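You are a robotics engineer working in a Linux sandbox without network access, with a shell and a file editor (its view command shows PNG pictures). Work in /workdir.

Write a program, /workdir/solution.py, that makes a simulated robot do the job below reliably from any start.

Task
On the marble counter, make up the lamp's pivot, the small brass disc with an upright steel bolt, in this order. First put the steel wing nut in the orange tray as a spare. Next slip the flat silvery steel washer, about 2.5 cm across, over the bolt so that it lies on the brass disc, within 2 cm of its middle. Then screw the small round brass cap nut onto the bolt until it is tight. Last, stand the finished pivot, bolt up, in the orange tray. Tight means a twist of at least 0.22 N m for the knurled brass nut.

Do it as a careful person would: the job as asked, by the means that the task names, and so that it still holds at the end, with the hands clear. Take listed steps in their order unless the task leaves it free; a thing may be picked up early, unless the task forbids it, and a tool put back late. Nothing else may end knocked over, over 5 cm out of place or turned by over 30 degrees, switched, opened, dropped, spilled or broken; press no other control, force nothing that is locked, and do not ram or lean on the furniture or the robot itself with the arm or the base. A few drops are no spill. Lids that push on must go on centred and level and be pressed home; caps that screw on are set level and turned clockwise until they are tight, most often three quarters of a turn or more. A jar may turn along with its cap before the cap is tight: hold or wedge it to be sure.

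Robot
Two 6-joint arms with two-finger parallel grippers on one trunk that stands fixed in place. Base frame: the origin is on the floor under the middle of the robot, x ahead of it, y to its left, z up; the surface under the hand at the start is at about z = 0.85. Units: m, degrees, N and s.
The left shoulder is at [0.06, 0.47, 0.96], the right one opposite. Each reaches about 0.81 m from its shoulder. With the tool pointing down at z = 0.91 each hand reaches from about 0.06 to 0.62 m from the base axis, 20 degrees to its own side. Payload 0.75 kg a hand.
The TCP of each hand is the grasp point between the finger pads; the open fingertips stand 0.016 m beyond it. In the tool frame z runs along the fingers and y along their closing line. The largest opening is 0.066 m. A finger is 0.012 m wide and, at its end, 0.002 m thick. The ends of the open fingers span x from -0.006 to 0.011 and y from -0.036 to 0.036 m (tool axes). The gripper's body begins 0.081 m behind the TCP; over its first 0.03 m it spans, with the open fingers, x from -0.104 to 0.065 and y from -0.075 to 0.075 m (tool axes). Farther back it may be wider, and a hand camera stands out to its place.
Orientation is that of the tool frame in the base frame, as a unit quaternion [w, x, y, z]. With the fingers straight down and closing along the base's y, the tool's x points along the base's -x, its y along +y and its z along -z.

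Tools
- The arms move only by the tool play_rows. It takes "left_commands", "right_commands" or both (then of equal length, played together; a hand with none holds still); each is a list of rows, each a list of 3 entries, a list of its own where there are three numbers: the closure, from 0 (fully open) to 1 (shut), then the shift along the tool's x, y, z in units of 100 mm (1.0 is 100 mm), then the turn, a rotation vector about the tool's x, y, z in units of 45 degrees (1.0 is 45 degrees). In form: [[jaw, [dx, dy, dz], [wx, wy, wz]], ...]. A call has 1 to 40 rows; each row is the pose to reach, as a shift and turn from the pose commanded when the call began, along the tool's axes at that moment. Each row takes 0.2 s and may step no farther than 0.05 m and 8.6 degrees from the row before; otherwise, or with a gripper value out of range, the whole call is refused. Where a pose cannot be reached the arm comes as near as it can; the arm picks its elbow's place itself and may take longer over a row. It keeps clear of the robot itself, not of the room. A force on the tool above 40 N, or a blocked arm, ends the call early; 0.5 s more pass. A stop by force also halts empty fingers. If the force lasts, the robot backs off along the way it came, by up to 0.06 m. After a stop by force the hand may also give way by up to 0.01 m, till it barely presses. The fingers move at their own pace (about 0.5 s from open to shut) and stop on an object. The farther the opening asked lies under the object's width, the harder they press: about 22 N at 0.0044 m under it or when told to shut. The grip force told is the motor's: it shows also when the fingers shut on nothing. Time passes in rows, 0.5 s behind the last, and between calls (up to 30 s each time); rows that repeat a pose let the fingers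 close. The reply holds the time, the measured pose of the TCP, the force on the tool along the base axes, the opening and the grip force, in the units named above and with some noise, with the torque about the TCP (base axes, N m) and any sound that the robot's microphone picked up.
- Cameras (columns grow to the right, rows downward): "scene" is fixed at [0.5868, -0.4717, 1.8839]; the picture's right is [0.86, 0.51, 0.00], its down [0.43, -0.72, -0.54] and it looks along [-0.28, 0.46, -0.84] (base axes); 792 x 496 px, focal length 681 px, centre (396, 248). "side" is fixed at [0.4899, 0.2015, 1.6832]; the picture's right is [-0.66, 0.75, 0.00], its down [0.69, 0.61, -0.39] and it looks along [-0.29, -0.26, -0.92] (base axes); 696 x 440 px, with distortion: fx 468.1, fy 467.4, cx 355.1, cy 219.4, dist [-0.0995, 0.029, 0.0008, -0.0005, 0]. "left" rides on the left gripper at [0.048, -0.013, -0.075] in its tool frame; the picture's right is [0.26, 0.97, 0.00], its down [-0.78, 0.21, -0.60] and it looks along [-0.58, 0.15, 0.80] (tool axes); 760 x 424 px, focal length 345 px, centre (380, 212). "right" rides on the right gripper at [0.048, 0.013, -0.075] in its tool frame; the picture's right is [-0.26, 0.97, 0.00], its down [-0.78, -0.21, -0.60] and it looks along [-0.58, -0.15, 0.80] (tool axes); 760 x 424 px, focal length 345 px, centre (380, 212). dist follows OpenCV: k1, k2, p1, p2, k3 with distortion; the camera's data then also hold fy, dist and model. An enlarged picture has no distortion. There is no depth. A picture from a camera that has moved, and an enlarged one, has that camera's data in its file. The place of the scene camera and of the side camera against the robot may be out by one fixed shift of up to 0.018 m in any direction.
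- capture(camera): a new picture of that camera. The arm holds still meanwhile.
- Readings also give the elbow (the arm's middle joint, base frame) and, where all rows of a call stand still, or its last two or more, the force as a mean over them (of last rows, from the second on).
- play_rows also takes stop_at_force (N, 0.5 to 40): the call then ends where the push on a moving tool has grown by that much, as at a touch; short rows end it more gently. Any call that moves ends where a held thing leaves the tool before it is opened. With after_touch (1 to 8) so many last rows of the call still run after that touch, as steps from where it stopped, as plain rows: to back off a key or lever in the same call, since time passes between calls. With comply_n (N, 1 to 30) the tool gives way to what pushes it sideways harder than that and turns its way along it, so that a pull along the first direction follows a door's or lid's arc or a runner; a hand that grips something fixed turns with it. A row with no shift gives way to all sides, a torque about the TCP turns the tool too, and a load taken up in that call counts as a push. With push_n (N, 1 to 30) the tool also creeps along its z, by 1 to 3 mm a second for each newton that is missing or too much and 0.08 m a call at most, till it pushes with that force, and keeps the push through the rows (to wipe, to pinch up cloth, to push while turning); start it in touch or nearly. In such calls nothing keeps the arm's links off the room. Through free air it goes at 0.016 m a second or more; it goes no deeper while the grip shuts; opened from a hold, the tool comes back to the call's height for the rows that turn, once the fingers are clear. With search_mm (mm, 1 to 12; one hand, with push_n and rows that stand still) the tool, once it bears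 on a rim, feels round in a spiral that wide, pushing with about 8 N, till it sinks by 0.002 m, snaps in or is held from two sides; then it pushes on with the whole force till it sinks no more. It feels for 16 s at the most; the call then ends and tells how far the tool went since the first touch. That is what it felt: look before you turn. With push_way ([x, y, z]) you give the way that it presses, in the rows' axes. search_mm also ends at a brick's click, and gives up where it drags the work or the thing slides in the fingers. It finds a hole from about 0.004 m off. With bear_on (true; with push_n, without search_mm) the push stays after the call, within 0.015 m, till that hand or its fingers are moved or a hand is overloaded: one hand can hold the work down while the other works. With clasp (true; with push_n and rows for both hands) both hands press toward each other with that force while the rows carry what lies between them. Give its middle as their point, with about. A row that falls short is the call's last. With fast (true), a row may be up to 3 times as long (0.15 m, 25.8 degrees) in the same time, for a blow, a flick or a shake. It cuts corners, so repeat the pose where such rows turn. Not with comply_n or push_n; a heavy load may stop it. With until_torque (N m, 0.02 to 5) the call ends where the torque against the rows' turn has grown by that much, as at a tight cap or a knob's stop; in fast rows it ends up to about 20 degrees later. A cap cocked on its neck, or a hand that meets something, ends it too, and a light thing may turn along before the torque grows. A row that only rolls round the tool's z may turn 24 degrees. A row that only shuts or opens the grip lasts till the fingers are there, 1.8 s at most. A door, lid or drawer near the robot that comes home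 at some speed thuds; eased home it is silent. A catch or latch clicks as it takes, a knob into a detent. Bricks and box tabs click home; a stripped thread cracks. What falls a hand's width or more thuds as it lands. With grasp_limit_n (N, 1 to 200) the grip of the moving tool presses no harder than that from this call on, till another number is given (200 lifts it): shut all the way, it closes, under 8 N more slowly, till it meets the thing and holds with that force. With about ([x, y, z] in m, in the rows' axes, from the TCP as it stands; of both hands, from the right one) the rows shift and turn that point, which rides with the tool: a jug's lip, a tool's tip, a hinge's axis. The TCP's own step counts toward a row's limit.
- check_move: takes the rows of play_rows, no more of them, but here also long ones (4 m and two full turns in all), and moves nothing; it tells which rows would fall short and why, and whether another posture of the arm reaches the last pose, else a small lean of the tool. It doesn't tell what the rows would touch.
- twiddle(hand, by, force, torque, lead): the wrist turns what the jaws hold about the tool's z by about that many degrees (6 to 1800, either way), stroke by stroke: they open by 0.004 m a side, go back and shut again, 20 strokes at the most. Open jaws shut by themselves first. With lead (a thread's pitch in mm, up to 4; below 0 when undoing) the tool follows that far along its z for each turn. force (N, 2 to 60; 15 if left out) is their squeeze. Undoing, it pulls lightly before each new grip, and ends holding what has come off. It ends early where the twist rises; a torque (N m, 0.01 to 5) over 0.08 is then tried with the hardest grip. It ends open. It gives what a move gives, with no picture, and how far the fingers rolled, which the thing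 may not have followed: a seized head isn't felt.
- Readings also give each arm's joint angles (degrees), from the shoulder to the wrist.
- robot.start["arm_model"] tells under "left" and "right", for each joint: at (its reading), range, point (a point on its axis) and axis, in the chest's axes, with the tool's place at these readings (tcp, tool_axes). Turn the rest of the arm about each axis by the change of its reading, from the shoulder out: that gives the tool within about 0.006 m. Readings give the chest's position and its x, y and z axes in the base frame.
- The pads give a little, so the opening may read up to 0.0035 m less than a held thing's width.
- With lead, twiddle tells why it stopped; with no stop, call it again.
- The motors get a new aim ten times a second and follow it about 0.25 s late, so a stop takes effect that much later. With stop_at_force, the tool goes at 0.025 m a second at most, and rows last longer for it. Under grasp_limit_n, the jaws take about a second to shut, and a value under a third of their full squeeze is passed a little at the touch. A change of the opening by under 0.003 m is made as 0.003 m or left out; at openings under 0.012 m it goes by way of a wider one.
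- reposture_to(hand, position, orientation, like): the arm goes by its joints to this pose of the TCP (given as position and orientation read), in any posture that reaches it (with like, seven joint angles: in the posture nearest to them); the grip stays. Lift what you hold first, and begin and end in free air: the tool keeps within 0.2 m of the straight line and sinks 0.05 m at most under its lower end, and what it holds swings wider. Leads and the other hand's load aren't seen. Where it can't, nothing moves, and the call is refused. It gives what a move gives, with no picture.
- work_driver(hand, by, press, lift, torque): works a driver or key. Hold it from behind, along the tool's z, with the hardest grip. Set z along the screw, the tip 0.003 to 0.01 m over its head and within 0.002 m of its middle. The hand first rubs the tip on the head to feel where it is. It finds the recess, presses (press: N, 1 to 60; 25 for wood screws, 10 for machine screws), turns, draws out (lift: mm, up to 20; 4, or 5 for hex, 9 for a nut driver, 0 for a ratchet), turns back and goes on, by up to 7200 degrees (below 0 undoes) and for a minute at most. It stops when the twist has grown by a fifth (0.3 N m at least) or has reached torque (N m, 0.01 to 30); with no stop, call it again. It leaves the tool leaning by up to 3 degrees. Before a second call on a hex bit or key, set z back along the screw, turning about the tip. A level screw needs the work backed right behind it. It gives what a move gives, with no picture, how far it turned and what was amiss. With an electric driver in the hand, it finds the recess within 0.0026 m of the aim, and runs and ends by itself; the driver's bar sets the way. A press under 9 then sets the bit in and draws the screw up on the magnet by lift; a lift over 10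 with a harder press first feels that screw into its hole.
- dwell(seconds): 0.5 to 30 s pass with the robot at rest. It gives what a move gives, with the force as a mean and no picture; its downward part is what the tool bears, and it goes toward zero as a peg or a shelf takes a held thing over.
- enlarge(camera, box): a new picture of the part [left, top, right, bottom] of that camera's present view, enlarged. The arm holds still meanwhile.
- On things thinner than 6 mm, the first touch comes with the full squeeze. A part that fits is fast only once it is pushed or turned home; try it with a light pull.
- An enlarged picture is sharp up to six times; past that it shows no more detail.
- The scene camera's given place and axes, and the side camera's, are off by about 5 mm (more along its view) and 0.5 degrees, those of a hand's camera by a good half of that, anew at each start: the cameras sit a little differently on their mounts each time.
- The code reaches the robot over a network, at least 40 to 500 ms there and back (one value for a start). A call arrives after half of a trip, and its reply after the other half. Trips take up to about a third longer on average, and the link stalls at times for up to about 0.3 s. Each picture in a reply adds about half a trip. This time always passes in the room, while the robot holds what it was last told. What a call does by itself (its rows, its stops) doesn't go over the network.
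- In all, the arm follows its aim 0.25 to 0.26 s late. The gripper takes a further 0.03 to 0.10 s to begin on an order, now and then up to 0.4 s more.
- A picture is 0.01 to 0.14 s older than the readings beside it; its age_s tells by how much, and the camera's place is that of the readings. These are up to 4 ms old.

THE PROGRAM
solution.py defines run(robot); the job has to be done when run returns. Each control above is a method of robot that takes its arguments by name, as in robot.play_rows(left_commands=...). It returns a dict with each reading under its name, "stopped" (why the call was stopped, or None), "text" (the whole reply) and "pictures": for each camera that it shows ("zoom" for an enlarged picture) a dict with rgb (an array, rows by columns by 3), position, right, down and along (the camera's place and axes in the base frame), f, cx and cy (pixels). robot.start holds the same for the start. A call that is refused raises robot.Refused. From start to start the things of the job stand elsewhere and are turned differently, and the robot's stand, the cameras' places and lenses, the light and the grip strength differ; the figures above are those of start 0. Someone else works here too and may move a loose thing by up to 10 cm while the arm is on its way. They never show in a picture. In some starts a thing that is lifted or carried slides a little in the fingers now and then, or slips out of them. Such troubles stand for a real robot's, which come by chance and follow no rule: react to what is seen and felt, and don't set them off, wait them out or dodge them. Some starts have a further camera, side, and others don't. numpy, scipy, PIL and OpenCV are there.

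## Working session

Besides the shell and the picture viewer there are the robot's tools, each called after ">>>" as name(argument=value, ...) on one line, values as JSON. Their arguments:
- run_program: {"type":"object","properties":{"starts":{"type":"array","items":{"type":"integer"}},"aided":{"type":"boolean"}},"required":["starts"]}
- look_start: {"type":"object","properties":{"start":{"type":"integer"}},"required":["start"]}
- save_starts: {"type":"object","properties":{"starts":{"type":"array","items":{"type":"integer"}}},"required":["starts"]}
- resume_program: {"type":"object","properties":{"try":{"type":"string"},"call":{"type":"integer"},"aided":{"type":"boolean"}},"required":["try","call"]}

Start 0 reads:
clock: 0.0
left_position: [0.3472, 0.233, 1.087]
left_orientation: [-0.004, 0.001, 1.0, 0.003]
left_wrist_force: [0.2, 0.1, -0.4]
left_wrist_torque: [0.05, 0.02, 0.03]
left_width: 0.0661
left_grip_force: 0.1
left_joint angles: [39.5, 3.2, 0.0, 81.0, 0.1, 96.5, 39.4]
left_elbow: [0.1191, 0.4221, 1.256]
right_position: [0.2809, -0.0687, 1.0604]
right_orientation: [-0.003, 0.0, 1.0, -0.004]
right_wrist_force: [-0.3, 0.4, -0.3]
right_wrist_torque: [-0.05, 0.01, 0.02]
right_width: 0.0661
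right_grip_force: 0.0
right_joint angles: [61.1, 21.0, 0.0, 61.0, 0.1, 98.6, 61.1]
right_elbow: [0.139, -0.3268, 1.219]
chest position: [0.0003, 0.0, 0.96]
chest axes: [[1.0, -0.0002, 0.0], [0.0002, 1.0, 0.0], [0.0, 0.0, 1.0]]
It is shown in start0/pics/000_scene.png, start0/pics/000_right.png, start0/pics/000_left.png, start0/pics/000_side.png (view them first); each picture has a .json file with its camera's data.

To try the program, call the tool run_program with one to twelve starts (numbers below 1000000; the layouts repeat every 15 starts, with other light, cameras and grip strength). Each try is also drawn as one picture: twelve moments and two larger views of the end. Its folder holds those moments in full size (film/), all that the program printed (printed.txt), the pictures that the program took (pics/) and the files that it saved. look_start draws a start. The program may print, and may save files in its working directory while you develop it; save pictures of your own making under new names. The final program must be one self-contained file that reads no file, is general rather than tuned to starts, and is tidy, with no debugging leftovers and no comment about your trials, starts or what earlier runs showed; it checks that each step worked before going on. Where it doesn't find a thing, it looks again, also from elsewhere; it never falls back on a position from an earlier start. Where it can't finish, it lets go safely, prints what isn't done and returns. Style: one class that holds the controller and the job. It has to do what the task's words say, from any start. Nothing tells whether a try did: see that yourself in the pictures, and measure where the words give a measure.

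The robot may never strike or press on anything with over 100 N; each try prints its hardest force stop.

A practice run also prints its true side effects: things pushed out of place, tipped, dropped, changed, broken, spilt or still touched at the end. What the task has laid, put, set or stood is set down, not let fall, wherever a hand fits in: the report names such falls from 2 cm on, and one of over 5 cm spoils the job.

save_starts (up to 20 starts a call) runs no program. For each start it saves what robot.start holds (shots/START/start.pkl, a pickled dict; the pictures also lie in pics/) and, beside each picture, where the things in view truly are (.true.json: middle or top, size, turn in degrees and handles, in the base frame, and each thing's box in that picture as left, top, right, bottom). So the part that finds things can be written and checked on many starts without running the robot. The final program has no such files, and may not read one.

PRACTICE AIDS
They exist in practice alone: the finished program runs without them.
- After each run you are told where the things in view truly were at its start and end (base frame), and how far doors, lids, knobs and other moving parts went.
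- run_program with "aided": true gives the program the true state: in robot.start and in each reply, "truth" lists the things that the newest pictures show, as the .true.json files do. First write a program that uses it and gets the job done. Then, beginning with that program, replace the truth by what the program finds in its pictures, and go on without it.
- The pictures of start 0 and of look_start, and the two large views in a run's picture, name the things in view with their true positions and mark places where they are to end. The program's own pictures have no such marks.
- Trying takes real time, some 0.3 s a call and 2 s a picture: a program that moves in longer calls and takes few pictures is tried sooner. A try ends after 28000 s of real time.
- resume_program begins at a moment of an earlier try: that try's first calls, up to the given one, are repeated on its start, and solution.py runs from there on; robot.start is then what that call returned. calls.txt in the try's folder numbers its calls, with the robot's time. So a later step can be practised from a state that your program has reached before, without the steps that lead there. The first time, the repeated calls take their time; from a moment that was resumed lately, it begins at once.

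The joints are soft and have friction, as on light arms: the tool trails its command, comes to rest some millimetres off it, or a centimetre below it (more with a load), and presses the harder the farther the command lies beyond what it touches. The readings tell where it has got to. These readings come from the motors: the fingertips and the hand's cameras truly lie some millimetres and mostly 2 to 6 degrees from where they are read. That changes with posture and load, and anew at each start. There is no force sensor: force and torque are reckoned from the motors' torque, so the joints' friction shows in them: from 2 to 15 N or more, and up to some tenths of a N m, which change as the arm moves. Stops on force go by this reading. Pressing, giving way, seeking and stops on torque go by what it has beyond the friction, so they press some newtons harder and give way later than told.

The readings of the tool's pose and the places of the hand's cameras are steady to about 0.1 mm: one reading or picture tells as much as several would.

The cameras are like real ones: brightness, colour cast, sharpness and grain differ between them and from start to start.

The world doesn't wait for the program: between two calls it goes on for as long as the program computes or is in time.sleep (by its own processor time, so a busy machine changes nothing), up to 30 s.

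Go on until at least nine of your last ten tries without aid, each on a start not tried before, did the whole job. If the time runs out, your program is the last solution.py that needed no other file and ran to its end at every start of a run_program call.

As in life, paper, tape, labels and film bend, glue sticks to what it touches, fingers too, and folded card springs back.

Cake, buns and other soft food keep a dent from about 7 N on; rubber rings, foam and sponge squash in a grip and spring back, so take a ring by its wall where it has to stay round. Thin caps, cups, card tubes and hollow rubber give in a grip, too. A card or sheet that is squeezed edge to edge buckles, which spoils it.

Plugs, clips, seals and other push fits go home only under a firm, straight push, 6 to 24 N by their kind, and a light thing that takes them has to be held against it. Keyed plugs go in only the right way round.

```bash
cd /workdir; ls -laR . | head -50; for f in start0/pics/*.json; do echo $f; cat $f; echo; done; nproc; free -g; python3 -c "import cv2, scipy, numpy; print(cv2.__version__, scipy.__version__, numpy.__version__)"; python3 --version; pip list 2>/dev/null
```

```text
.:
total 16
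drwxr-xr-x  4 agent agent 4096 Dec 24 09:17 .
drwxr-xr-x 22 root  root  4096 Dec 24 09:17 ..
drwxr-xr-x  2 agent agent 4096 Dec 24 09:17 pics
drwxr-xr-x  3 agent agent 4096 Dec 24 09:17 start0

./pics:
total 8
drwxr-xr-x 2 agent agent 4096 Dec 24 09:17 .
drwxr-xr-x 4 agent agent 4096 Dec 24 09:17 ..

./start0:
total 12
drwxr-xr-x 3 agent agent 4096 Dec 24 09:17 .
drwxr-xr-x 4 agent agent 4096 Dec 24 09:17 ..
drwxr-xr-x 2 agent agent 4096 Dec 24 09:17 pics

./start0/pics:
total 2080
drwxr-xr-x 2 agent agent   4096 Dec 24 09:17 .
drwxr-xr-x 3 agent agent   4096 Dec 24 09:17 ..
-rw-r--r-- 1 agent agent    192 Jan  1  1970 000_left.json
-rw-r--r-- 1 agent agent 538084 Jan  1  1970 000_left.png
-rw-r--r-- 1 agent agent    199 Jan  1  1970 000_right.json
-rw-r--r-- 1 agent agent 497584 Jan  1  1970 000_right.png
-rw-r--r-- 1 agent agent    198 Jan  1  1970 000_scene.json
-rw-r--r-- 1 agent agent 635864 Jan  1  1970 000_scene.png
-rw-r--r-- 1 agent agent    275 Jan  1  1970 000_side.json
-rw-r--r-- 1 agent agent 425122 Jan  1  1970 000_side.png
start0/pics/000_left.json
{"position": [0.3, 0.22, 1.1615], "right": [-0.2549, 0.967, 0.0079], "down": [0.7813, 0.2011, 0.5909], "along": [0.5697, 0.1568, -0.8067], "f": 345.4, "cx": 380.0, "cy": 212.0, "age_s": 0.035}
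start0/pics/000_right.json
{"position": [0.233, -0.056, 1.1352], "right": [0.2555, 0.9667, -0.0098], "down": [0.7787, -0.1998, 0.5946], "along": [0.5729, -0.1596, -0.8039], "f": 345.4, "cx": 380.0, "cy": 212.0, "age_s": 0.017}
start0/pics/000_scene.json
{"position": [0.5868, -0.4717, 1.8839], "right": [0.8587, 0.5124, 0.0], "down": [0.4318, -0.7236, -0.5385], "along": [-0.2759, 0.4624, -0.8426], "f": 681.4, "cx": 396.0, "cy": 248.0, "age_s": 0.037}
start0/pics/000_side.json
{"position": [0.4899, 0.2015, 1.6832], "right": [-0.6611, 0.7503, 0.0], "down": [0.6922, 0.6099, -0.386], "along": [-0.2896, -0.2552, -0.9225], "f": 468.1, "cx": 355.1, "cy": 219.4, "fy": 467.4, "dist": [-0.0995, 0.029, 0.0008, -0.0005, 0], "model": "radial", "age_s": 0.017}
2
               total        used        free      shared  buff/cache   available
Mem:               3           0           3           0           0           3
Swap:              0           0           0
4.12.0 1.16.1 2.3.5
Python 3.13.15
```

View /workdir/start0/pics/000_scene.png

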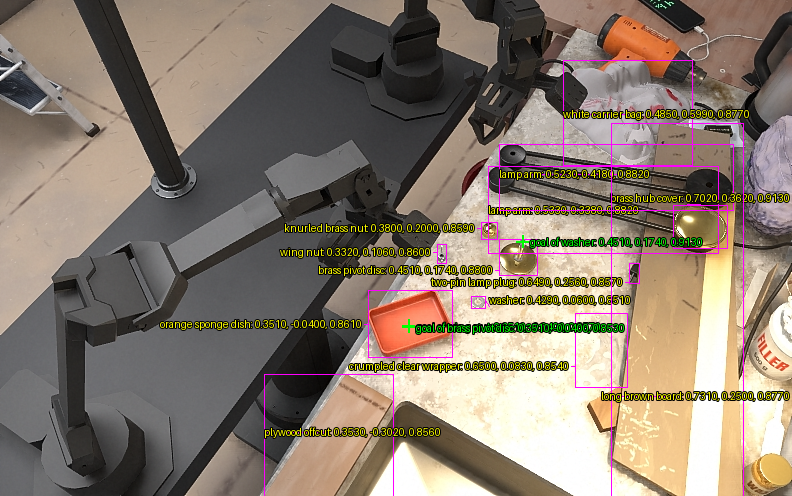

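View /workdir/start0/pics/000_right.png

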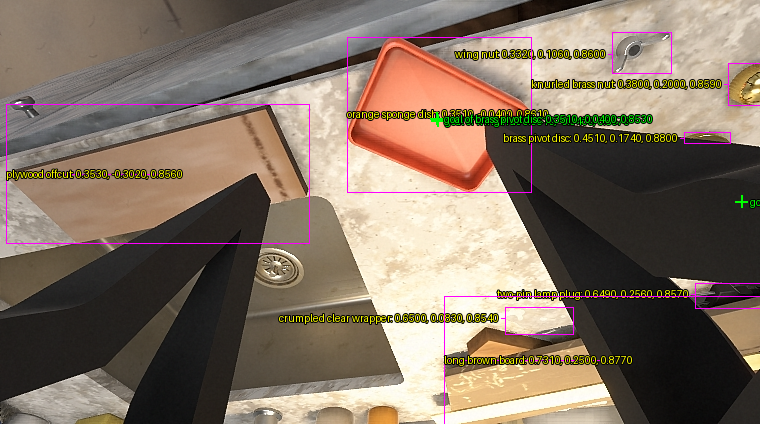

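View /workdir/start0/pics/000_left.png

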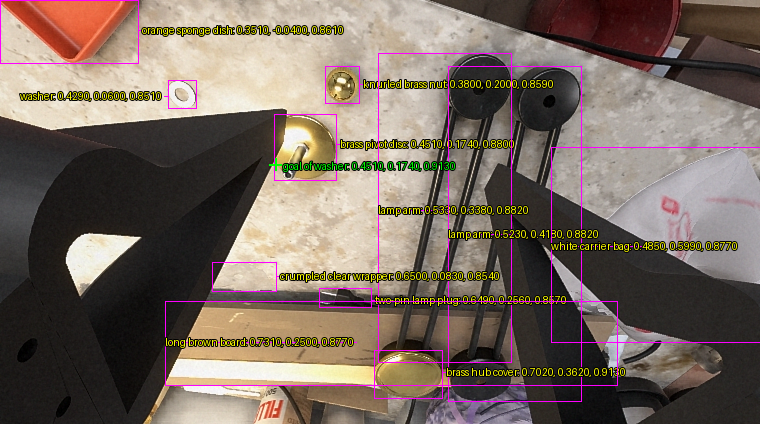

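View /workdir/start0/pics/000_side.png

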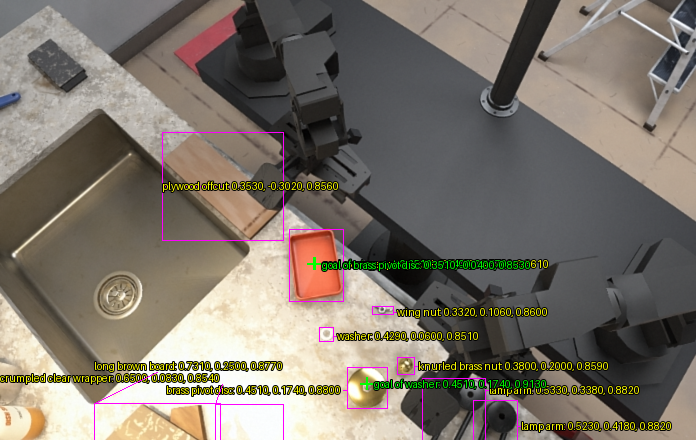

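>>> save_starts(starts=[0,1,2,3,4,5,6,7,8,9,10,11,12,13,14,15,16,17,18,19])

```text
shots/0: start.pkl, pics/000_scene.true.json, pics/000_right.true.json, pics/000_left.true.json, pics/000_side.true.json
shots/1: start.pkl, pics/000_scene.true.json, pics/000_right.true.json, pics/000_left.true.json, pics/000_side.true.json
shots/2: start.pkl, pics/000_scene.true.json, pics/000_right.true.json, pics/000_left.true.json, pics/000_side.true.json
shots/3: start.pkl, pics/000_scene.true.json, pics/000_right.true.json, pics/000_left.true.json, pics/000_side.true.json
shots/4: start.pkl, pics/000_scene.true.json, pics/000_right.true.json, pics/000_left.true.json, pics/000_side.true.json
shots/5: start.pkl, pics/000_scene.true.json, pics/000_right.true.json, pics/000_left.true.json, pics/000_side.true.json
shots/6: start.pkl, pics/000_scene.true.json, pics/000_right.true.json, pics/000_left.true.json, pics/000_side.true.json
shots/7: start.pkl, pics/000_scene.true.json, pics/000_right.true.json, pics/000_left.true.json, pics/000_side.true.json
shots/8: start.pkl, pics/000_scene.true.json, pics/000_right.true.json, pics/000_left.true.json, pics/000_side.true.json
shots/9: start.pkl, pics/000_scene.true.json, pics/000_right.true.json, pics/000_left.true.json, pics/000_side.true.json
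shots/10: start.pkl, pics/000_scene.true.json, pics/000_right.true.json, pics/000_left.true.json, pics/000_side.true.json
shots/11: start.pkl, pics/000_scene.true.json, pics/000_right.true.json, pics/000_left.true.json, pics/000_side.true.json
shots/12: start.pkl, pics/000_scene.true.json, pics/000_right.true.json, pics/000_left.true.json, pics/000_side.true.json
shots/13: start.pkl, pics/000_scene.true.json, pics/000_right.true.json, pics/000_left.true.json, pics/000_side.true.json
shots/14: start.pkl, pics/000_scene.true.json, pics/000_right.true.json, pics/000_left.true.json, pics/000_side.true.json
shots/15: start.pkl, pics/000_scene.true.json, pics/000_right.true.json, pics/000_left.true.json, pics/000_side.true.json
shots/16: start.pkl, pics/000_scene.true.json, pics/000_right.true.json, pics/000_left.true.json, pics/000_side.true.json
shots/17: start.pkl, pics/000_scene.true.json, pics/000_right.true.json, pics/000_left.true.json, pics/000_side.true.json
shots/18: start.pkl, pics/000_scene.true.json, pics/000_right.true.json, pics/000_left.true.json, pics/000_side.true.json
shots/19: start.pkl, pics/000_scene.true.json, pics/000_right.true.json, pics/000_left.true.json, pics/000_side.true.json
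```

```bash
cd /workdir; ls shots/0 shots/0/pics; cat shots/0/pics/000_scene.true.json; echo; python3 -c "
import pickle
d=pickle.load(open('shots/0/start.pkl','rb'))
for k,v in d.items():
    if k=='pictures':
        for c,p in v.items(): print(c,{a:(b if a!='rgb' else b.shape) for a,b in p.items()})
    else: print(k,':',v)
"
```

```text
shots/0:
pics
start.pkl

shots/0/pics:
000_left.json
000_left.png
000_left.true.json
000_right.json
000_right.png
000_right.true.json
000_scene.json
000_scene.png
000_scene.true.json
000_side.json
000_side.png
000_side.true.json
{"time_s": 0.0, "things": [{"name": "wing nut", "centre": [0.332, 0.106, 0.86], "size": [0.038, 0.012, 0.019], "yaw": 119.0, "tilt": 0, "foot_top_z": [0.85, 0.869], "box": [437, 244, 446, 263]}, {"name": "orange sponge dish", "centre": [0.351, -0.04, 0.861], "size": [0.125, 0.085, 0.022], "yaw": 51.0, "tilt": 0, "foot_top_z": [0.85, 0.872], "box": [368, 290, 452, 357]}, {"name": "washer", "centre": [0.429, 0.06, 0.851], "size": [0.024, 0.024, 0.003], "yaw": 166.0, "tilt": 0, "foot_top_z": [0.85, 0.853], "box": [471, 296, 485, 308]}, {"name": "brass pivot disc", "centre": [0.451, 0.174, 0.88], "size": [0.067, 0.067, 0.06], "yaw": 18.0, "tilt": 0, "foot_top_z": [0.85, 0.91], "box": [499, 239, 537, 275]}, {"name": "orange sponge dish", "top": [0.351, -0.04, 0.853], "size": [0.112, 0.072], "yaw": 51.0}, {"name": "knurled brass nut", "centre": [0.38, 0.2, 0.859], "size": [0.028, 0.028, 0.019], "yaw": -90.0, "tilt": 0, "foot_top_z": [0.85, 0.869], "box": [481, 222, 497, 239]}, {"name": "lamp arm", "centre": [0.533, 0.338, 0.882], "size": [0.426, 0.08, 0.024], "yaw": -172.0, "tilt": 5, "foot_top_z": [0.849, 0.914], "box": [488, 166, 718, 253]}, {"name": "plywood offcut", "centre": [0.353, -0.302, 0.856], "size": [0.265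, 0.088, 0.012], "yaw": -90.0, "tilt": 0, "foot_top_z": [0.85, 0.862], "box": [264, 374, 393, 496]}, {"name": "lamp arm", "centre": [0.523, 0.418, 0.882], "size": [0.426, 0.08, 0.024], "yaw": -166.0, "tilt": 5, "foot_top_z": [0.849, 0.914], "box": [499, 144, 733, 210]}, {"name": "two-pin lamp plug", "centre": [0.649, 0.256, 0.857], "size": [0.057, 0.035, 0.014], "yaw": -90.0, "tilt": 0, "foot_top_z": [0.85, 0.863], "box": [629, 263, 639, 283]}, {"name": "crumpled clear wrapper", "centre": [0.65, 0.083, 0.854], "corners": [[0.674, 0.032, 0.852], [0.658, 0.169, 0.853], [0.627, 0.152, 0.851], [0.624, 0.023, 0.852]], "top_z": 0.863, "box": [575, 313, 627, 387]}, {"name": "brass hub cover", "centre": [0.702, 0.362, 0.913], "size": [0.088, 0.088, 0.012], "yaw": -172.0, "tilt": 5, "foot_top_z": [0.901, 0.924], "box": [673, 205, 727, 248]}, {"name": "long brown board", "centre": [0.731, 0.25, 0.877], "size": [0.756, 0.188, 0.011], "yaw": -75.0, "tilt": 0, "foot_top_z": [0.871, 0.882], "box": [611, 123, 743, 496]}, {"name": "white carrier bag", "centre": [0.485, 0.599, 0.877], "corners": [[0.597, 0.694, 0.855], [0.436, 0.677, 0.91], [0.34, 0.572, 0.855], [0.542, 0.483, 0.867]], "top_z": 0.938, "box": [563, 60, 692, 165]}]}
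stopped : None
text : clock: 0.0
left_position: [0.3472, 0.233, 1.087]
left_orientation: [-0.004, 0.001, 1.0, 0.003]
left_wrist_force: [0.2, 0.1, -0.4]
left_wrist_torque: [0.05, 0.02, 0.03]
left_width: 0.0661
left_grip_force: 0.1
left_joint angles: [39.5, 3.2, 0.0, 81.0, 0.1, 96.5, 39.4]
left_elbow: [0.1191, 0.4221, 1.256]
right_position: [0.2809, -0.0687, 1.0604]
right_orientation: [-0.003, 0.0, 1.0, -0.004]
right_wrist_force: [-0.3, 0.4, -0.3]
right_wrist_torque: [-0.05, 0.01, 0.02]
right_width: 0.0661
right_grip_force: 0.0
right_joint angles: [61.1, 21.0, 0.0, 61.0, 0.1, 98.6, 61.1]
right_elbow: [0.139, -0.3268, 1.219]
chest position: [0.0003, 0.0, 0.96]
chest axes: [[1.0, -0.0002, 0.0], [0.0002, 1.0, 0.0], [0.0, 0.0, 1.0]]
clock : 0.0
left_position : [0.3472, 0.233, 1.087]
left_orientation : [-0.004, 0.001, 1.0, 0.003]
left_wrist_force : [0.2, 0.1, -0.4]
left_wrist_torque : [0.05, 0.02, 0.03]
left_width : 0.0661
left_grip_force : 0.1
left_joint angles : [39.5, 3.2, 0.0, 81.0, 0.1, 96.5, 39.4]
left_elbow : [0.1191, 0.4221, 1.256]
right_position : [0.2809, -0.0687, 1.0604]
right_orientation : [-0.003, 0.0, 1.0, -0.004]
right_wrist_force : [-0.3, 0.4, -0.3]
right_wrist_torque : [-0.05, 0.01, 0.02]
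right_width : 0.0661
right_grip_force : 0.0
right_joint angles : [61.1, 21.0, 0.0, 61.0, 0.1, 98.6, 61.1]
right_elbow : [0.139, -0.3268, 1.219]
chest position : [0.0003, 0.0, 0.96]
chest axes : [[1.0, -0.0002, 0.0], [0.0002, 1.0, 0.0], [0.0, 0.0, 1.0]]
scene {'position': array([ 0.5868, -0.4717,  1.8839]), 'right': array([0.8587, 0.5124, 0.    ]), 'down': array([ 0.4318, -0.7236, -0.5385]), 'along': array([-0.2759,  0.4624, -0.8426]), 'f': 681.4, 'cx': 396.0, 'cy': 248.0, 'age_s': 0.037, 'rgb': (496, 792, 3)}
right {'position': array([ 0.233 , -0.056 ,  1.1352]), 'right': array([ 0.2555,  0.9667, -0.0098]), 'down': array([ 0.7787, -0.1998,  0.5946]), 'along': array([ 0.5729, -0.1596, -0.8039]), 'f': 345.4, 'cx': 380.0, 'cy': 212.0, 'age_s': 0.017, 'rgb': (424, 760, 3)}
left {'position': array([0.3   , 0.22  , 1.1615]), 'right': array([-0.2549,  0.967 ,  0.0079]), 'down': array([0.7813, 0.2011, 0.5909]), 'along': array([ 0.5697,  0.1568, -0.8067]), 'f': 345.4, 'cx': 380.0, 'cy': 212.0, 'age_s': 0.035, 'rgb': (424, 760, 3)}
side {'position': array([0.4899, 0.2015, 1.6832]), 'right': array([-0.6611,  0.7503,  0.    ]), 'down': array([ 0.6922,  0.6099, -0.386 ]), 'along': array([-0.2896, -0.2552, -0.9225]), 'f': 468.1, 'cx': 355.1, 'cy': 219.4, 'fy': 467.4, 'dist': array([-0.0995,  0.029 ,  0.0008, -0.0005,  0.    ]), 'model': 'radial', 'age_s': 0.017, 'rgb': (440, 696, 3)}
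arm_model : {'left': {'at': [39.46, 3.18, 0.0, 80.98, 0.1, 96.5, 39.36], 'range': [[-175.0, 175.0], [-104.0, 70.0], [0.0, 0.0], [2.0, 178.0], [-175.0, 175.0], [-105.0, 126.0], [-175.0, 175.0]], 'point': [[0.06, 0.47, -0.048], [0.06, 0.47, 0.0], [0.06, 0.47, 0.0], [0.1188, 0.4216, 0.2962], [0.2724, 0.2952, 0.3165], [0.3492, 0.232, 0.3267], [0.3482, 0.2326, 0.222]], 'axis': [[0.0, 0.0, -1.0], [0.6355, 0.7721, 0.0], [0.0, 0.0, 0.0], [0.6355, 0.7721, 0.0], [-0.7681, 0.6322, -0.1016], [0.6356, 0.772, -0.0017], [0.01, -0.0061, 0.9999]], 'slides': [False, False, False, False, False, False, False], 'tcp': [0.3473, 0.2332, 0.127], 'tool_axes': [[-1.0, 0.0011, 0.0092], [0.0011, 1.0, 0.0061], [-0.0092, 0.0061, -0.9999]]}, 'right': {'at': [61.14, 21.01, 0.0, 61.03, 0.06, 98.57, 61.09], 'range': [[-175.0, 175.0], [-104.0, 70.0], [0.0, 0.0], [2.0, 178.0], [-175.0, 175.0], [-105.0, 126.0], [-175.0, 175.0]], 'point': [[0.06, -0.47, -0.0481], [0.06, -0.47, 0.0], [0.06, -0.47, 0.0], [0.1388, -0.3271, 0.2587], [0.2344, -0.1536, 0.2864], [0.2822, -0.0669, 0.3002], [0.2816, -0.0678, 0.1955]], 'axis': [[0.0, 0.0, 1.0], [-0.8758, 0.4827, 0.0], [0.0, 0.0, 0.0], [-0.8758, 0.4827, 0.0], [0.4781, 0.8673, 0.1384], [-0.8758, 0.4826, 0.001], [-0.0061, -0.0089, -0.9999]], 'slides': [False, False, False, False, False, False, False], 'tcp': [0.2811, -0.0687, 0.1005], 'tool_axes': [[-1.0, -0.0001, 0.0053], [-0.0001, 1.0, -0.0089], [-0.0053, -0.0089, -0.9999]]}}
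```

```bash
cd /workdir; cat > lay.py <<'E'
import pickle,json,glob,sys
import numpy as np
def truth(s):
    T={}
    for f in glob.glob(f'shots/{s}/pics/*.true.json'):
        for t in json.load(open(f))['things']:
            if 'centre' in t:
                T.setdefault((t['name'],tuple(t['centre'])),t)
    return list(T.values())
if __name__=='__main__':
  for s in map(int,sys.argv[1:]):
    d=pickle.load(open(f'shots/{s}/start.pkl','rb'))
    print('==',s,list(d['pictures']),d['left_position'],d['right_position'],d['chest position'],'scene',d['pictures']['scene']['position'],d['pictures']['scene']['f'],d['pictures']['scene']['rgb'].shape,d['pictures']['left']['f'],d['pictures']['left']['rgb'].shape, 'dist' in d['pictures']['left'], 'dist' in d['pictures']['scene'])
    for t in sorted(truth(s),key=lambda t:t['name']):
        if t['name'] in('wing nut','orange sponge dish','washer','brass pivot disc','knurled brass nut'):
            print('   ',t['name'],t['centre'],t['size'],t['yaw'],t['tilt'],t['foot_top_z'])
E
python3 lay.py $(seq 0 19)
```

```text
== 0 ['scene', 'right', 'left', 'side'] [0.3472, 0.233, 1.087] [0.2809, -0.0687, 1.0604] [0.0003, 0.0, 0.96] scene [ 0.5868 -0.4717  1.8839] 681.4 (496, 792, 3) 345.4 (424, 760, 3) False False
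    brass pivot disc [0.451, 0.174, 0.88] [0.067, 0.067, 0.06] 18.0 0 [0.85, 0.91]
    knurled brass nut [0.38, 0.2, 0.859] [0.028, 0.028, 0.019] -90.0 0 [0.85, 0.869]
    orange sponge dish [0.351, -0.04, 0.861] [0.125, 0.085, 0.022] 51.0 0 [0.85, 0.872]
    washer [0.429, 0.06, 0.851] [0.024, 0.024, 0.003] 166.0 0 [0.85, 0.853]
    wing nut [0.332, 0.106, 0.86] [0.038, 0.012, 0.019] 119.0 0 [0.85, 0.869]
== 1 ['scene', 'right', 'left', 'side'] [0.3306, 0.2571, 1.062] [0.2833, -0.0597, 1.0602] [-0.0, 0.0002, 0.96] scene [0.6914 0.369  1.5223] 681.4 (496, 792, 3) 345.4 (424, 760, 3) False False
    brass pivot disc [0.392, 0.106, 0.88] [0.067, 0.067, 0.06] -68.0 0 [0.85, 0.91]
    knurled brass nut [0.33, 0.2, 0.859] [0.028, 0.028, 0.019] -90.0 0 [0.85, 0.869]
    orange sponge dish [0.338, -0.083, 0.861] [0.125, 0.085, 0.022] -166.0 0 [0.85, 0.872]
    washer [0.283, 0.155, 0.851] [0.024, 0.024, 0.003] 48.0 0 [0.85, 0.853]
    wing nut [0.37, 0.029, 0.86] [0.038, 0.012, 0.019] 112.0 0 [0.85, 0.869]
== 2 ['scene', 'right', 'left', 'side'] [0.2608, 0.1277, 1.086] [0.2808, -0.072, 1.0604] [0.0, 0.0, 0.9599] scene [ 0.5933 -0.3688  1.6023] 648.9 (496, 792, 3) 345.4 (424, 760, 3) False False
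    brass pivot disc [0.478, 0.142, 0.88] [0.067, 0.067, 0.06] -9.0 0 [0.85, 0.91]
    knurled brass nut [0.38, 0.15, 0.859] [0.028, 0.028, 0.019] -90.0 0 [0.85, 0.869]
    orange sponge dish [0.464, -0.086, 0.861] [0.125, 0.085, 0.022] -105.0 0 [0.85, 0.872]
    washer [0.432, 0.075, 0.851] [0.024, 0.024, 0.003] -77.0 0 [0.85, 0.853]
    wing nut [0.328, -0.04, 0.86] [0.038, 0.012, 0.019] -89.0 0 [0.85, 0.869]
== 3 ['scene', 'right', 'left', 'side'] [0.2915, 0.2021, 1.1254] [0.2875, -0.0375, 1.0599] [-0.0001, 0.0, 0.9601] scene [ 0.5297 -0.347   1.5519] 647.8 (496, 792, 3) 345.4 (424, 760, 3) False False
    brass pivot disc [0.408, 0.17, 0.88] [0.067, 0.067, 0.06] -119.0 0 [0.85, 0.91]
    knurled brass nut [0.33, 0.2, 0.859] [0.028, 0.028, 0.019] -90.0 0 [0.85, 0.869]
    orange sponge dish [0.332, -0.063, 0.861] [0.125, 0.085, 0.022] 88.0 0 [0.85, 0.872]
    washer [0.367, 0.043, 0.851] [0.024, 0.024, 0.003] -88.0 0 [0.85, 0.853]
    wing nut [0.447, 0.071, 0.86] [0.038, 0.012, 0.019] -148.0 0 [0.85, 0.869]
== 4 ['scene', 'right', 'left', 'side'] [0.3212, 0.2688, 1.1245] [0.2879, -0.0349, 1.0601] [-0.0001, -0.0001, 0.96] scene [-0.1002  0.3484  1.6044] 681.4 (496, 792, 3) 345.4 (424, 760, 3) False False
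    brass pivot disc [0.39, 0.142, 0.88] [0.067, 0.067, 0.06] 141.0 0 [0.85, 0.91]
    knurled brass nut [0.33, 0.25, 0.859] [0.028, 0.028, 0.019] -90.0 0 [0.85, 0.869]
    orange sponge dish [0.4, 0.016, 0.861] [0.125, 0.085, 0.022] 178.0 0 [0.85, 0.872]
    washer [0.27, 0.118, 0.851] [0.024, 0.024, 0.003] -120.0 0 [0.85, 0.853]
    wing nut [0.291, 0.191, 0.86] [0.038, 0.012, 0.019] -35.0 0 [0.85, 0.869]
== 5 ['scene', 'right', 'left', 'side'] [0.3372, 0.2486, 1.1002] [0.2786, -0.08, 1.0604] [-0.0001, -0.0002, 0.96] scene [-0.1232  0.474   1.5333] 681.4 (496, 792, 3) 345.4 (424, 760, 3) False False
    brass pivot disc [0.416, 0.187, 0.88] [0.067, 0.067, 0.06] -178.0 0 [0.85, 0.91]
    knurled brass nut [0.33, 0.2, 0.859] [0.028, 0.028, 0.019] -90.0 0 [0.85, 0.869]
    orange sponge dish [0.417, -0.096, 0.861] [0.125, 0.085, 0.022] -82.0 0 [0.85, 0.872]
    washer [0.444, 0.1, 0.851] [0.024, 0.024, 0.003] 129.0 0 [0.85, 0.853]
    wing nut [0.287, 0.005, 0.86] [0.038, 0.012, 0.019] -102.0 0 [0.85, 0.869]
== 6 ['scene', 'right', 'left', 'side'] [0.2949, 0.1972, 1.1139] [0.2888, -0.0257, 1.0593] [-0.0001, 0.0001, 0.96] scene [0.6157 0.3888 1.5722] 681.4 (496, 792, 3) 345.4 (424, 760, 3) False False
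    brass pivot disc [0.369, 0.126, 0.88] [0.067, 0.067, 0.06] -94.0 0 [0.85, 0.91]
    knurled brass nut [0.33, 0.2, 0.859] [0.028, 0.028, 0.019] -90.0 0 [0.85, 0.869]
    orange sponge dish [0.413, -0.071, 0.861] [0.125, 0.085, 0.022] 72.0 0 [0.85, 0.872]
    washer [0.284, 0.168, 0.851] [0.024, 0.024, 0.003] 144.0 0 [0.85, 0.853]
    wing nut [0.3, 0.063, 0.86] [0.038, 0.012, 0.019] -13.0 0 [0.85, 0.869]
== 7 ['scene', 'right', 'left', 'side'] [0.3924, 0.3609, 1.1147] [0.3962, -0.4708, 1.0369] [0.0, 0.0, 0.96] scene [ 0.0844 -0.858   1.9337] 681.4 (496, 792, 3) 345.4 (424, 760, 3) False False
    brass pivot disc [0.357, 0.166, 0.88] [0.067, 0.067, 0.06] -177.0 0 [0.85, 0.91]
    knurled brass nut [0.33, 0.25, 0.859] [0.028, 0.028, 0.019] -90.0 0 [0.85, 0.869]
    orange sponge dish [0.394, 0.049, 0.861] [0.125, 0.085, 0.022] -168.0 0 [0.85, 0.872]
    washer [0.287, 0.198, 0.851] [0.024, 0.024, 0.003] 174.0 0 [0.85, 0.853]
    wing nut [0.286, -0.004, 0.86] [0.038, 0.012, 0.019] -164.0 0 [0.85, 0.869]
== 8 ['scene', 'right', 'left', 'side'] [0.3075, 0.1762, 1.0613] [0.2862, -0.0442, 1.0602] [0.0, 0.0, 0.9598] scene [ 0.6343 -0.3252  1.5222] 602.7 (496, 792, 3) 345.4 (424, 760, 3) False False
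    brass pivot disc [0.372, 0.136, 0.88] [0.067, 0.067, 0.06] 90.0 0 [0.85, 0.91]
    knurled brass nut [0.33, 0.2, 0.859] [0.028, 0.028, 0.019] -90.0 0 [0.85, 0.869]
    orange sponge dish [0.38, -0.07, 0.861] [0.125, 0.085, 0.022] 0.0 0 [0.85, 0.872]
    washer [0.345, 0.008, 0.851] [0.024, 0.024, 0.003] -21.0 0 [0.85, 0.853]
    wing nut [0.28, -0.047, 0.86] [0.038, 0.012, 0.019] -72.0 0 [0.85, 0.869]
== 9 ['scene', 'right', 'left', 'side'] [0.3378, 0.248, 1.1004] [0.2859, -0.0489, 1.0605] [-0.0, -0.0001, 0.9601] scene [ 0.6087 -0.4467  1.4818] 613.5 (496, 792, 3) 345.4 (424, 760, 3) False False
    brass pivot disc [0.355, 0.101, 0.88] [0.067, 0.067, 0.06] -11.0 0 [0.85, 0.91]
    knurled brass nut [0.33, 0.2, 0.859] [0.028, 0.028, 0.019] -90.0 0 [0.85, 0.869]
    orange sponge dish [0.418, -0.081, 0.861] [0.125, 0.085, 0.022] 96.0 0 [0.85, 0.872]
    washer [0.387, 0.215, 0.851] [0.024, 0.024, 0.003] -64.0 0 [0.85, 0.853]
    wing nut [0.275, -0.109, 0.86] [0.038, 0.012, 0.019] 11.0 0 [0.85, 0.869]
== 10 ['scene', 'right', 'left', 'side'] [0.2606, 0.1282, 1.1017] [0.328, -0.1342, 1.0609] [0.0001, -0.0, 0.96] scene [0.6366 0.252  1.568 ] 588.5 (496, 792, 3) 345.4 (424, 760, 3) False False
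    brass pivot disc [0.454, 0.099, 0.88] [0.067, 0.067, 0.06] -40.0 0 [0.85, 0.91]
    knurled brass nut [0.38, 0.15, 0.859] [0.028, 0.028, 0.019] -90.0 0 [0.85, 0.869]
    orange sponge dish [0.362, -0.136, 0.861] [0.125, 0.085, 0.022] 95.0 0 [0.85, 0.872]
    washer [0.327, 0.099, 0.851] [0.024, 0.024, 0.003] -135.0 0 [0.85, 0.853]
    wing nut [0.469, 0.02, 0.86] [0.038, 0.012, 0.019] -163.0 0 [0.85, 0.869]
== 11 ['scene', 'right', 'left', 'side'] [0.3067, 0.1773, 1.0609] [0.2729, -0.0983, 1.0607] [0.0, -0.0001, 0.96] scene [-0.2146  0.4238  1.4565] 681.4 (496, 792, 3) 345.4 (424, 760, 3) False False
    brass pivot disc [0.401, 0.062, 0.88] [0.067, 0.067, 0.06] 8.0 0 [0.85, 0.91]
    knurled brass nut [0.33, 0.2, 0.859] [0.028, 0.028, 0.019] -90.0 0 [0.85, 0.869]
    orange sponge dish [0.361, -0.093, 0.861] [0.125, 0.085, 0.022] 9.0 0 [0.85, 0.872]
    washer [0.315, 0.085, 0.851] [0.024, 0.024, 0.003] 63.0 0 [0.85, 0.853]
    wing nut [0.274, 0.145, 0.86] [0.038, 0.012, 0.019] -133.0 0 [0.85, 0.869]
== 12 ['scene', 'right', 'left', 'side'] [0.2981, 0.1924, 1.1116] [0.287, -0.0429, 1.0869] [0.0, -0.0002, 0.9599] scene [0.6967 0.2141 1.6059] 681.4 (496, 792, 3) 345.4 (424, 760, 3) False False
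    brass pivot disc [0.36, 0.127, 0.88] [0.067, 0.067, 0.06] 122.0 0 [0.85, 0.91]
    knurled brass nut [0.33, 0.2, 0.859] [0.028, 0.028, 0.019] -90.0 0 [0.85, 0.869]
    orange sponge dish [0.412, -0.104, 0.861] [0.125, 0.085, 0.022] -177.0 0 [0.85, 0.872]
    washer [0.284, 0.095, 0.851] [0.024, 0.024, 0.003] 66.0 0 [0.85, 0.853]
    wing nut [0.335, 0.047, 0.86] [0.038, 0.012, 0.019] 123.0 0 [0.85, 0.869]
== 13 ['scene', 'right', 'left', 'side'] [0.3364, 0.2491, 1.09] [0.2874, -0.0421, 1.0828] [0.0001, -0.0001, 0.96] scene [ 0.706  -0.3146  1.4378] 625.6 (496, 792, 3) 345.4 (424, 760, 3) False False
    brass pivot disc [0.344, 0.123, 0.88] [0.067, 0.067, 0.06] -33.0 0 [0.85, 0.91]
    knurled brass nut [0.33, 0.25, 0.859] [0.028, 0.028, 0.019] -90.0 0 [0.85, 0.869]
    orange sponge dish [0.38, -0.039, 0.861] [0.125, 0.085, 0.022] -94.0 0 [0.85, 0.872]
    washer [0.265, 0.094, 0.851] [0.024, 0.024, 0.003] 12.0 0 [0.85, 0.853]
    wing nut [0.27, 0.162, 0.86] [0.038, 0.012, 0.019] 109.0 0 [0.85, 0.869]
== 14 ['scene', 'right', 'left', 'side'] [0.3559, 0.282, 1.1136] [0.283, -0.0639, 1.089] [0.0002, 0.0001, 0.9599] scene [-0.1622  0.3852  1.5547] 681.4 (496, 792, 3) 345.4 (424, 760, 3) False False
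    brass pivot disc [0.435, 0.116, 0.88] [0.067, 0.067, 0.06] 62.0 0 [0.85, 0.91]
    knurled brass nut [0.33, 0.2, 0.859] [0.028, 0.028, 0.019] -90.0 0 [0.85, 0.869]
    orange sponge dish [0.378, -0.043, 0.861] [0.125, 0.085, 0.022] 96.0 0 [0.85, 0.872]
    washer [0.384, 0.055, 0.851] [0.024, 0.024, 0.003] -172.0 0 [0.85, 0.853]
    wing nut [0.279, 0.029, 0.86] [0.038, 0.012, 0.019] 155.0 0 [0.85, 0.869]
== 15 ['scene', 'right', 'left', 'side'] [0.3561, 0.2195, 1.0606] [0.281, -0.0696, 1.0608] [0.0002, -0.0001, 0.9601] scene [ 0.7713 -0.206   1.4626] 661.2 (496, 792, 3) 345.4 (424, 760, 3) False False
    brass pivot disc [0.451, 0.174, 0.88] [0.067, 0.067, 0.06] 18.0 0 [0.85, 0.91]
    knurled brass nut [0.38, 0.2, 0.859] [0.028, 0.028, 0.019] -90.0 0 [0.85, 0.869]
    orange sponge dish [0.351, -0.04, 0.861] [0.125, 0.085, 0.022] 51.0 0 [0.85, 0.872]
    washer [0.429, 0.06, 0.851] [0.024, 0.024, 0.003] 166.0 0 [0.85, 0.853]
    wing nut [0.332, 0.106, 0.86] [0.038, 0.012, 0.019] 119.0 0 [0.85, 0.869]
== 16 ['scene', 'right', 'left', 'side'] [0.3743, 0.3061, 1.0881] [0.2826, -0.0642, 1.0603] [-0.0001, -0.0, 0.9599] scene [ 0.5268 -0.4636  1.4492] 627.6 (496, 792, 3) 345.4 (424, 760, 3) False False
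    brass pivot disc [0.392, 0.106, 0.88] [0.067, 0.067, 0.06] -68.0 0 [0.85, 0.91]
    knurled brass nut [0.33, 0.2, 0.859] [0.028, 0.028, 0.019] -90.0 0 [0.85, 0.869]
    orange sponge dish [0.338, -0.083, 0.861] [0.125, 0.085, 0.022] -166.0 0 [0.85, 0.872]
    washer [0.283, 0.155, 0.851] [0.024, 0.024, 0.003] 48.0 0 [0.85, 0.853]
    wing nut [0.37, 0.029, 0.86] [0.038, 0.012, 0.019] 112.0 0 [0.85, 0.869]
== 17 ['scene', 'right', 'left', 'side'] [0.2997, 0.1892, 1.1034] [0.2823, -0.0679, 1.0977] [0.0, 0.0, 0.96] scene [ 0.538  -0.3772  1.6217] 624.7 (496, 792, 3) 345.4 (424, 760, 3) False False
    brass pivot disc [0.478, 0.142, 0.88] [0.067, 0.067, 0.06] -9.0 0 [0.85, 0.91]
    knurled brass nut [0.38, 0.15, 0.859] [0.028, 0.028, 0.019] -90.0 0 [0.85, 0.869]
    orange sponge dish [0.464, -0.086, 0.861] [0.125, 0.085, 0.022] -105.0 0 [0.85, 0.872]
    washer [0.432, 0.075, 0.851] [0.024, 0.024, 0.003] -77.0 0 [0.85, 0.853]
    wing nut [0.328, -0.04, 0.86] [0.038, 0.012, 0.019] -89.0 0 [0.85, 0.869]
== 18 ['scene', 'right', 'left', 'side'] [0.2945, 0.198, 1.1269] [0.2883, -0.0319, 1.0598] [0.0001, 0.0001, 0.9598] scene [ 0.7569 -0.1164  1.5127] 679.9 (496, 792, 3) 345.4 (424, 760, 3) False False
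    brass pivot disc [0.408, 0.17, 0.88] [0.067, 0.067, 0.06] -119.0 0 [0.85, 0.91]
    knurled brass nut [0.33, 0.2, 0.859] [0.028, 0.028, 0.019] -90.0 0 [0.85, 0.869]
    orange sponge dish [0.332, -0.063, 0.861] [0.125, 0.085, 0.022] 88.0 0 [0.85, 0.872]
    washer [0.367, 0.043, 0.851] [0.024, 0.024, 0.003] -88.0 0 [0.85, 0.853]
    wing nut [0.447, 0.071, 0.86] [0.038, 0.012, 0.019] -148.0 0 [0.85, 0.869]
== 19 ['scene', 'right', 'left', 'side'] [0.3974, 0.3072, 1.0612] [0.2882, -0.0327, 1.0603] [-0.0001, -0.0001, 0.9602] scene [-0.1819  0.5119  1.4616] 681.4 (496, 792, 3) 345.4 (424, 760, 3) False False
    brass pivot disc [0.39, 0.142, 0.88] [0.067, 0.067, 0.06] 141.0 0 [0.85, 0.91]
    knurled brass nut [0.33, 0.25, 0.859] [0.028, 0.028, 0.019] -90.0 0 [0.85, 0.869]
    orange sponge dish [0.4, 0.016, 0.861] [0.125, 0.085, 0.022] 178.0 0 [0.85, 0.872]
    washer [0.27, 0.118, 0.851] [0.024, 0.024, 0.003] -120.0 0 [0.85, 0.853]
    wing nut [0.291, 0.191, 0.86] [0.038, 0.012, 0.019] -35.0 0 [0.85, 0.869]
```

```bash
cd /workdir; mkdir -p v; python3 -c "
import pickle,cv2,numpy as np
for cam in ['scene','left','right']:
  ims=[]
  for s in range(12):
    d=pickle.load(open(f'shots/{s}/start.pkl','rb'))
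    im=cv2.resize(d['pictures'][cam]['rgb'][:,:,::-1],(640,400 if cam=='scene' else 357)).copy()
    cv2.putText(im,str(s),(5,25),0,1,(0,255,0),2)
    ims.append(im)
  cv2.imwrite(f'v/all_{cam}.jpg',np.vstack([np.hstack(ims[i:i+3]) for i in range(0,12,3)]))
"
```

```text
(no output)
```

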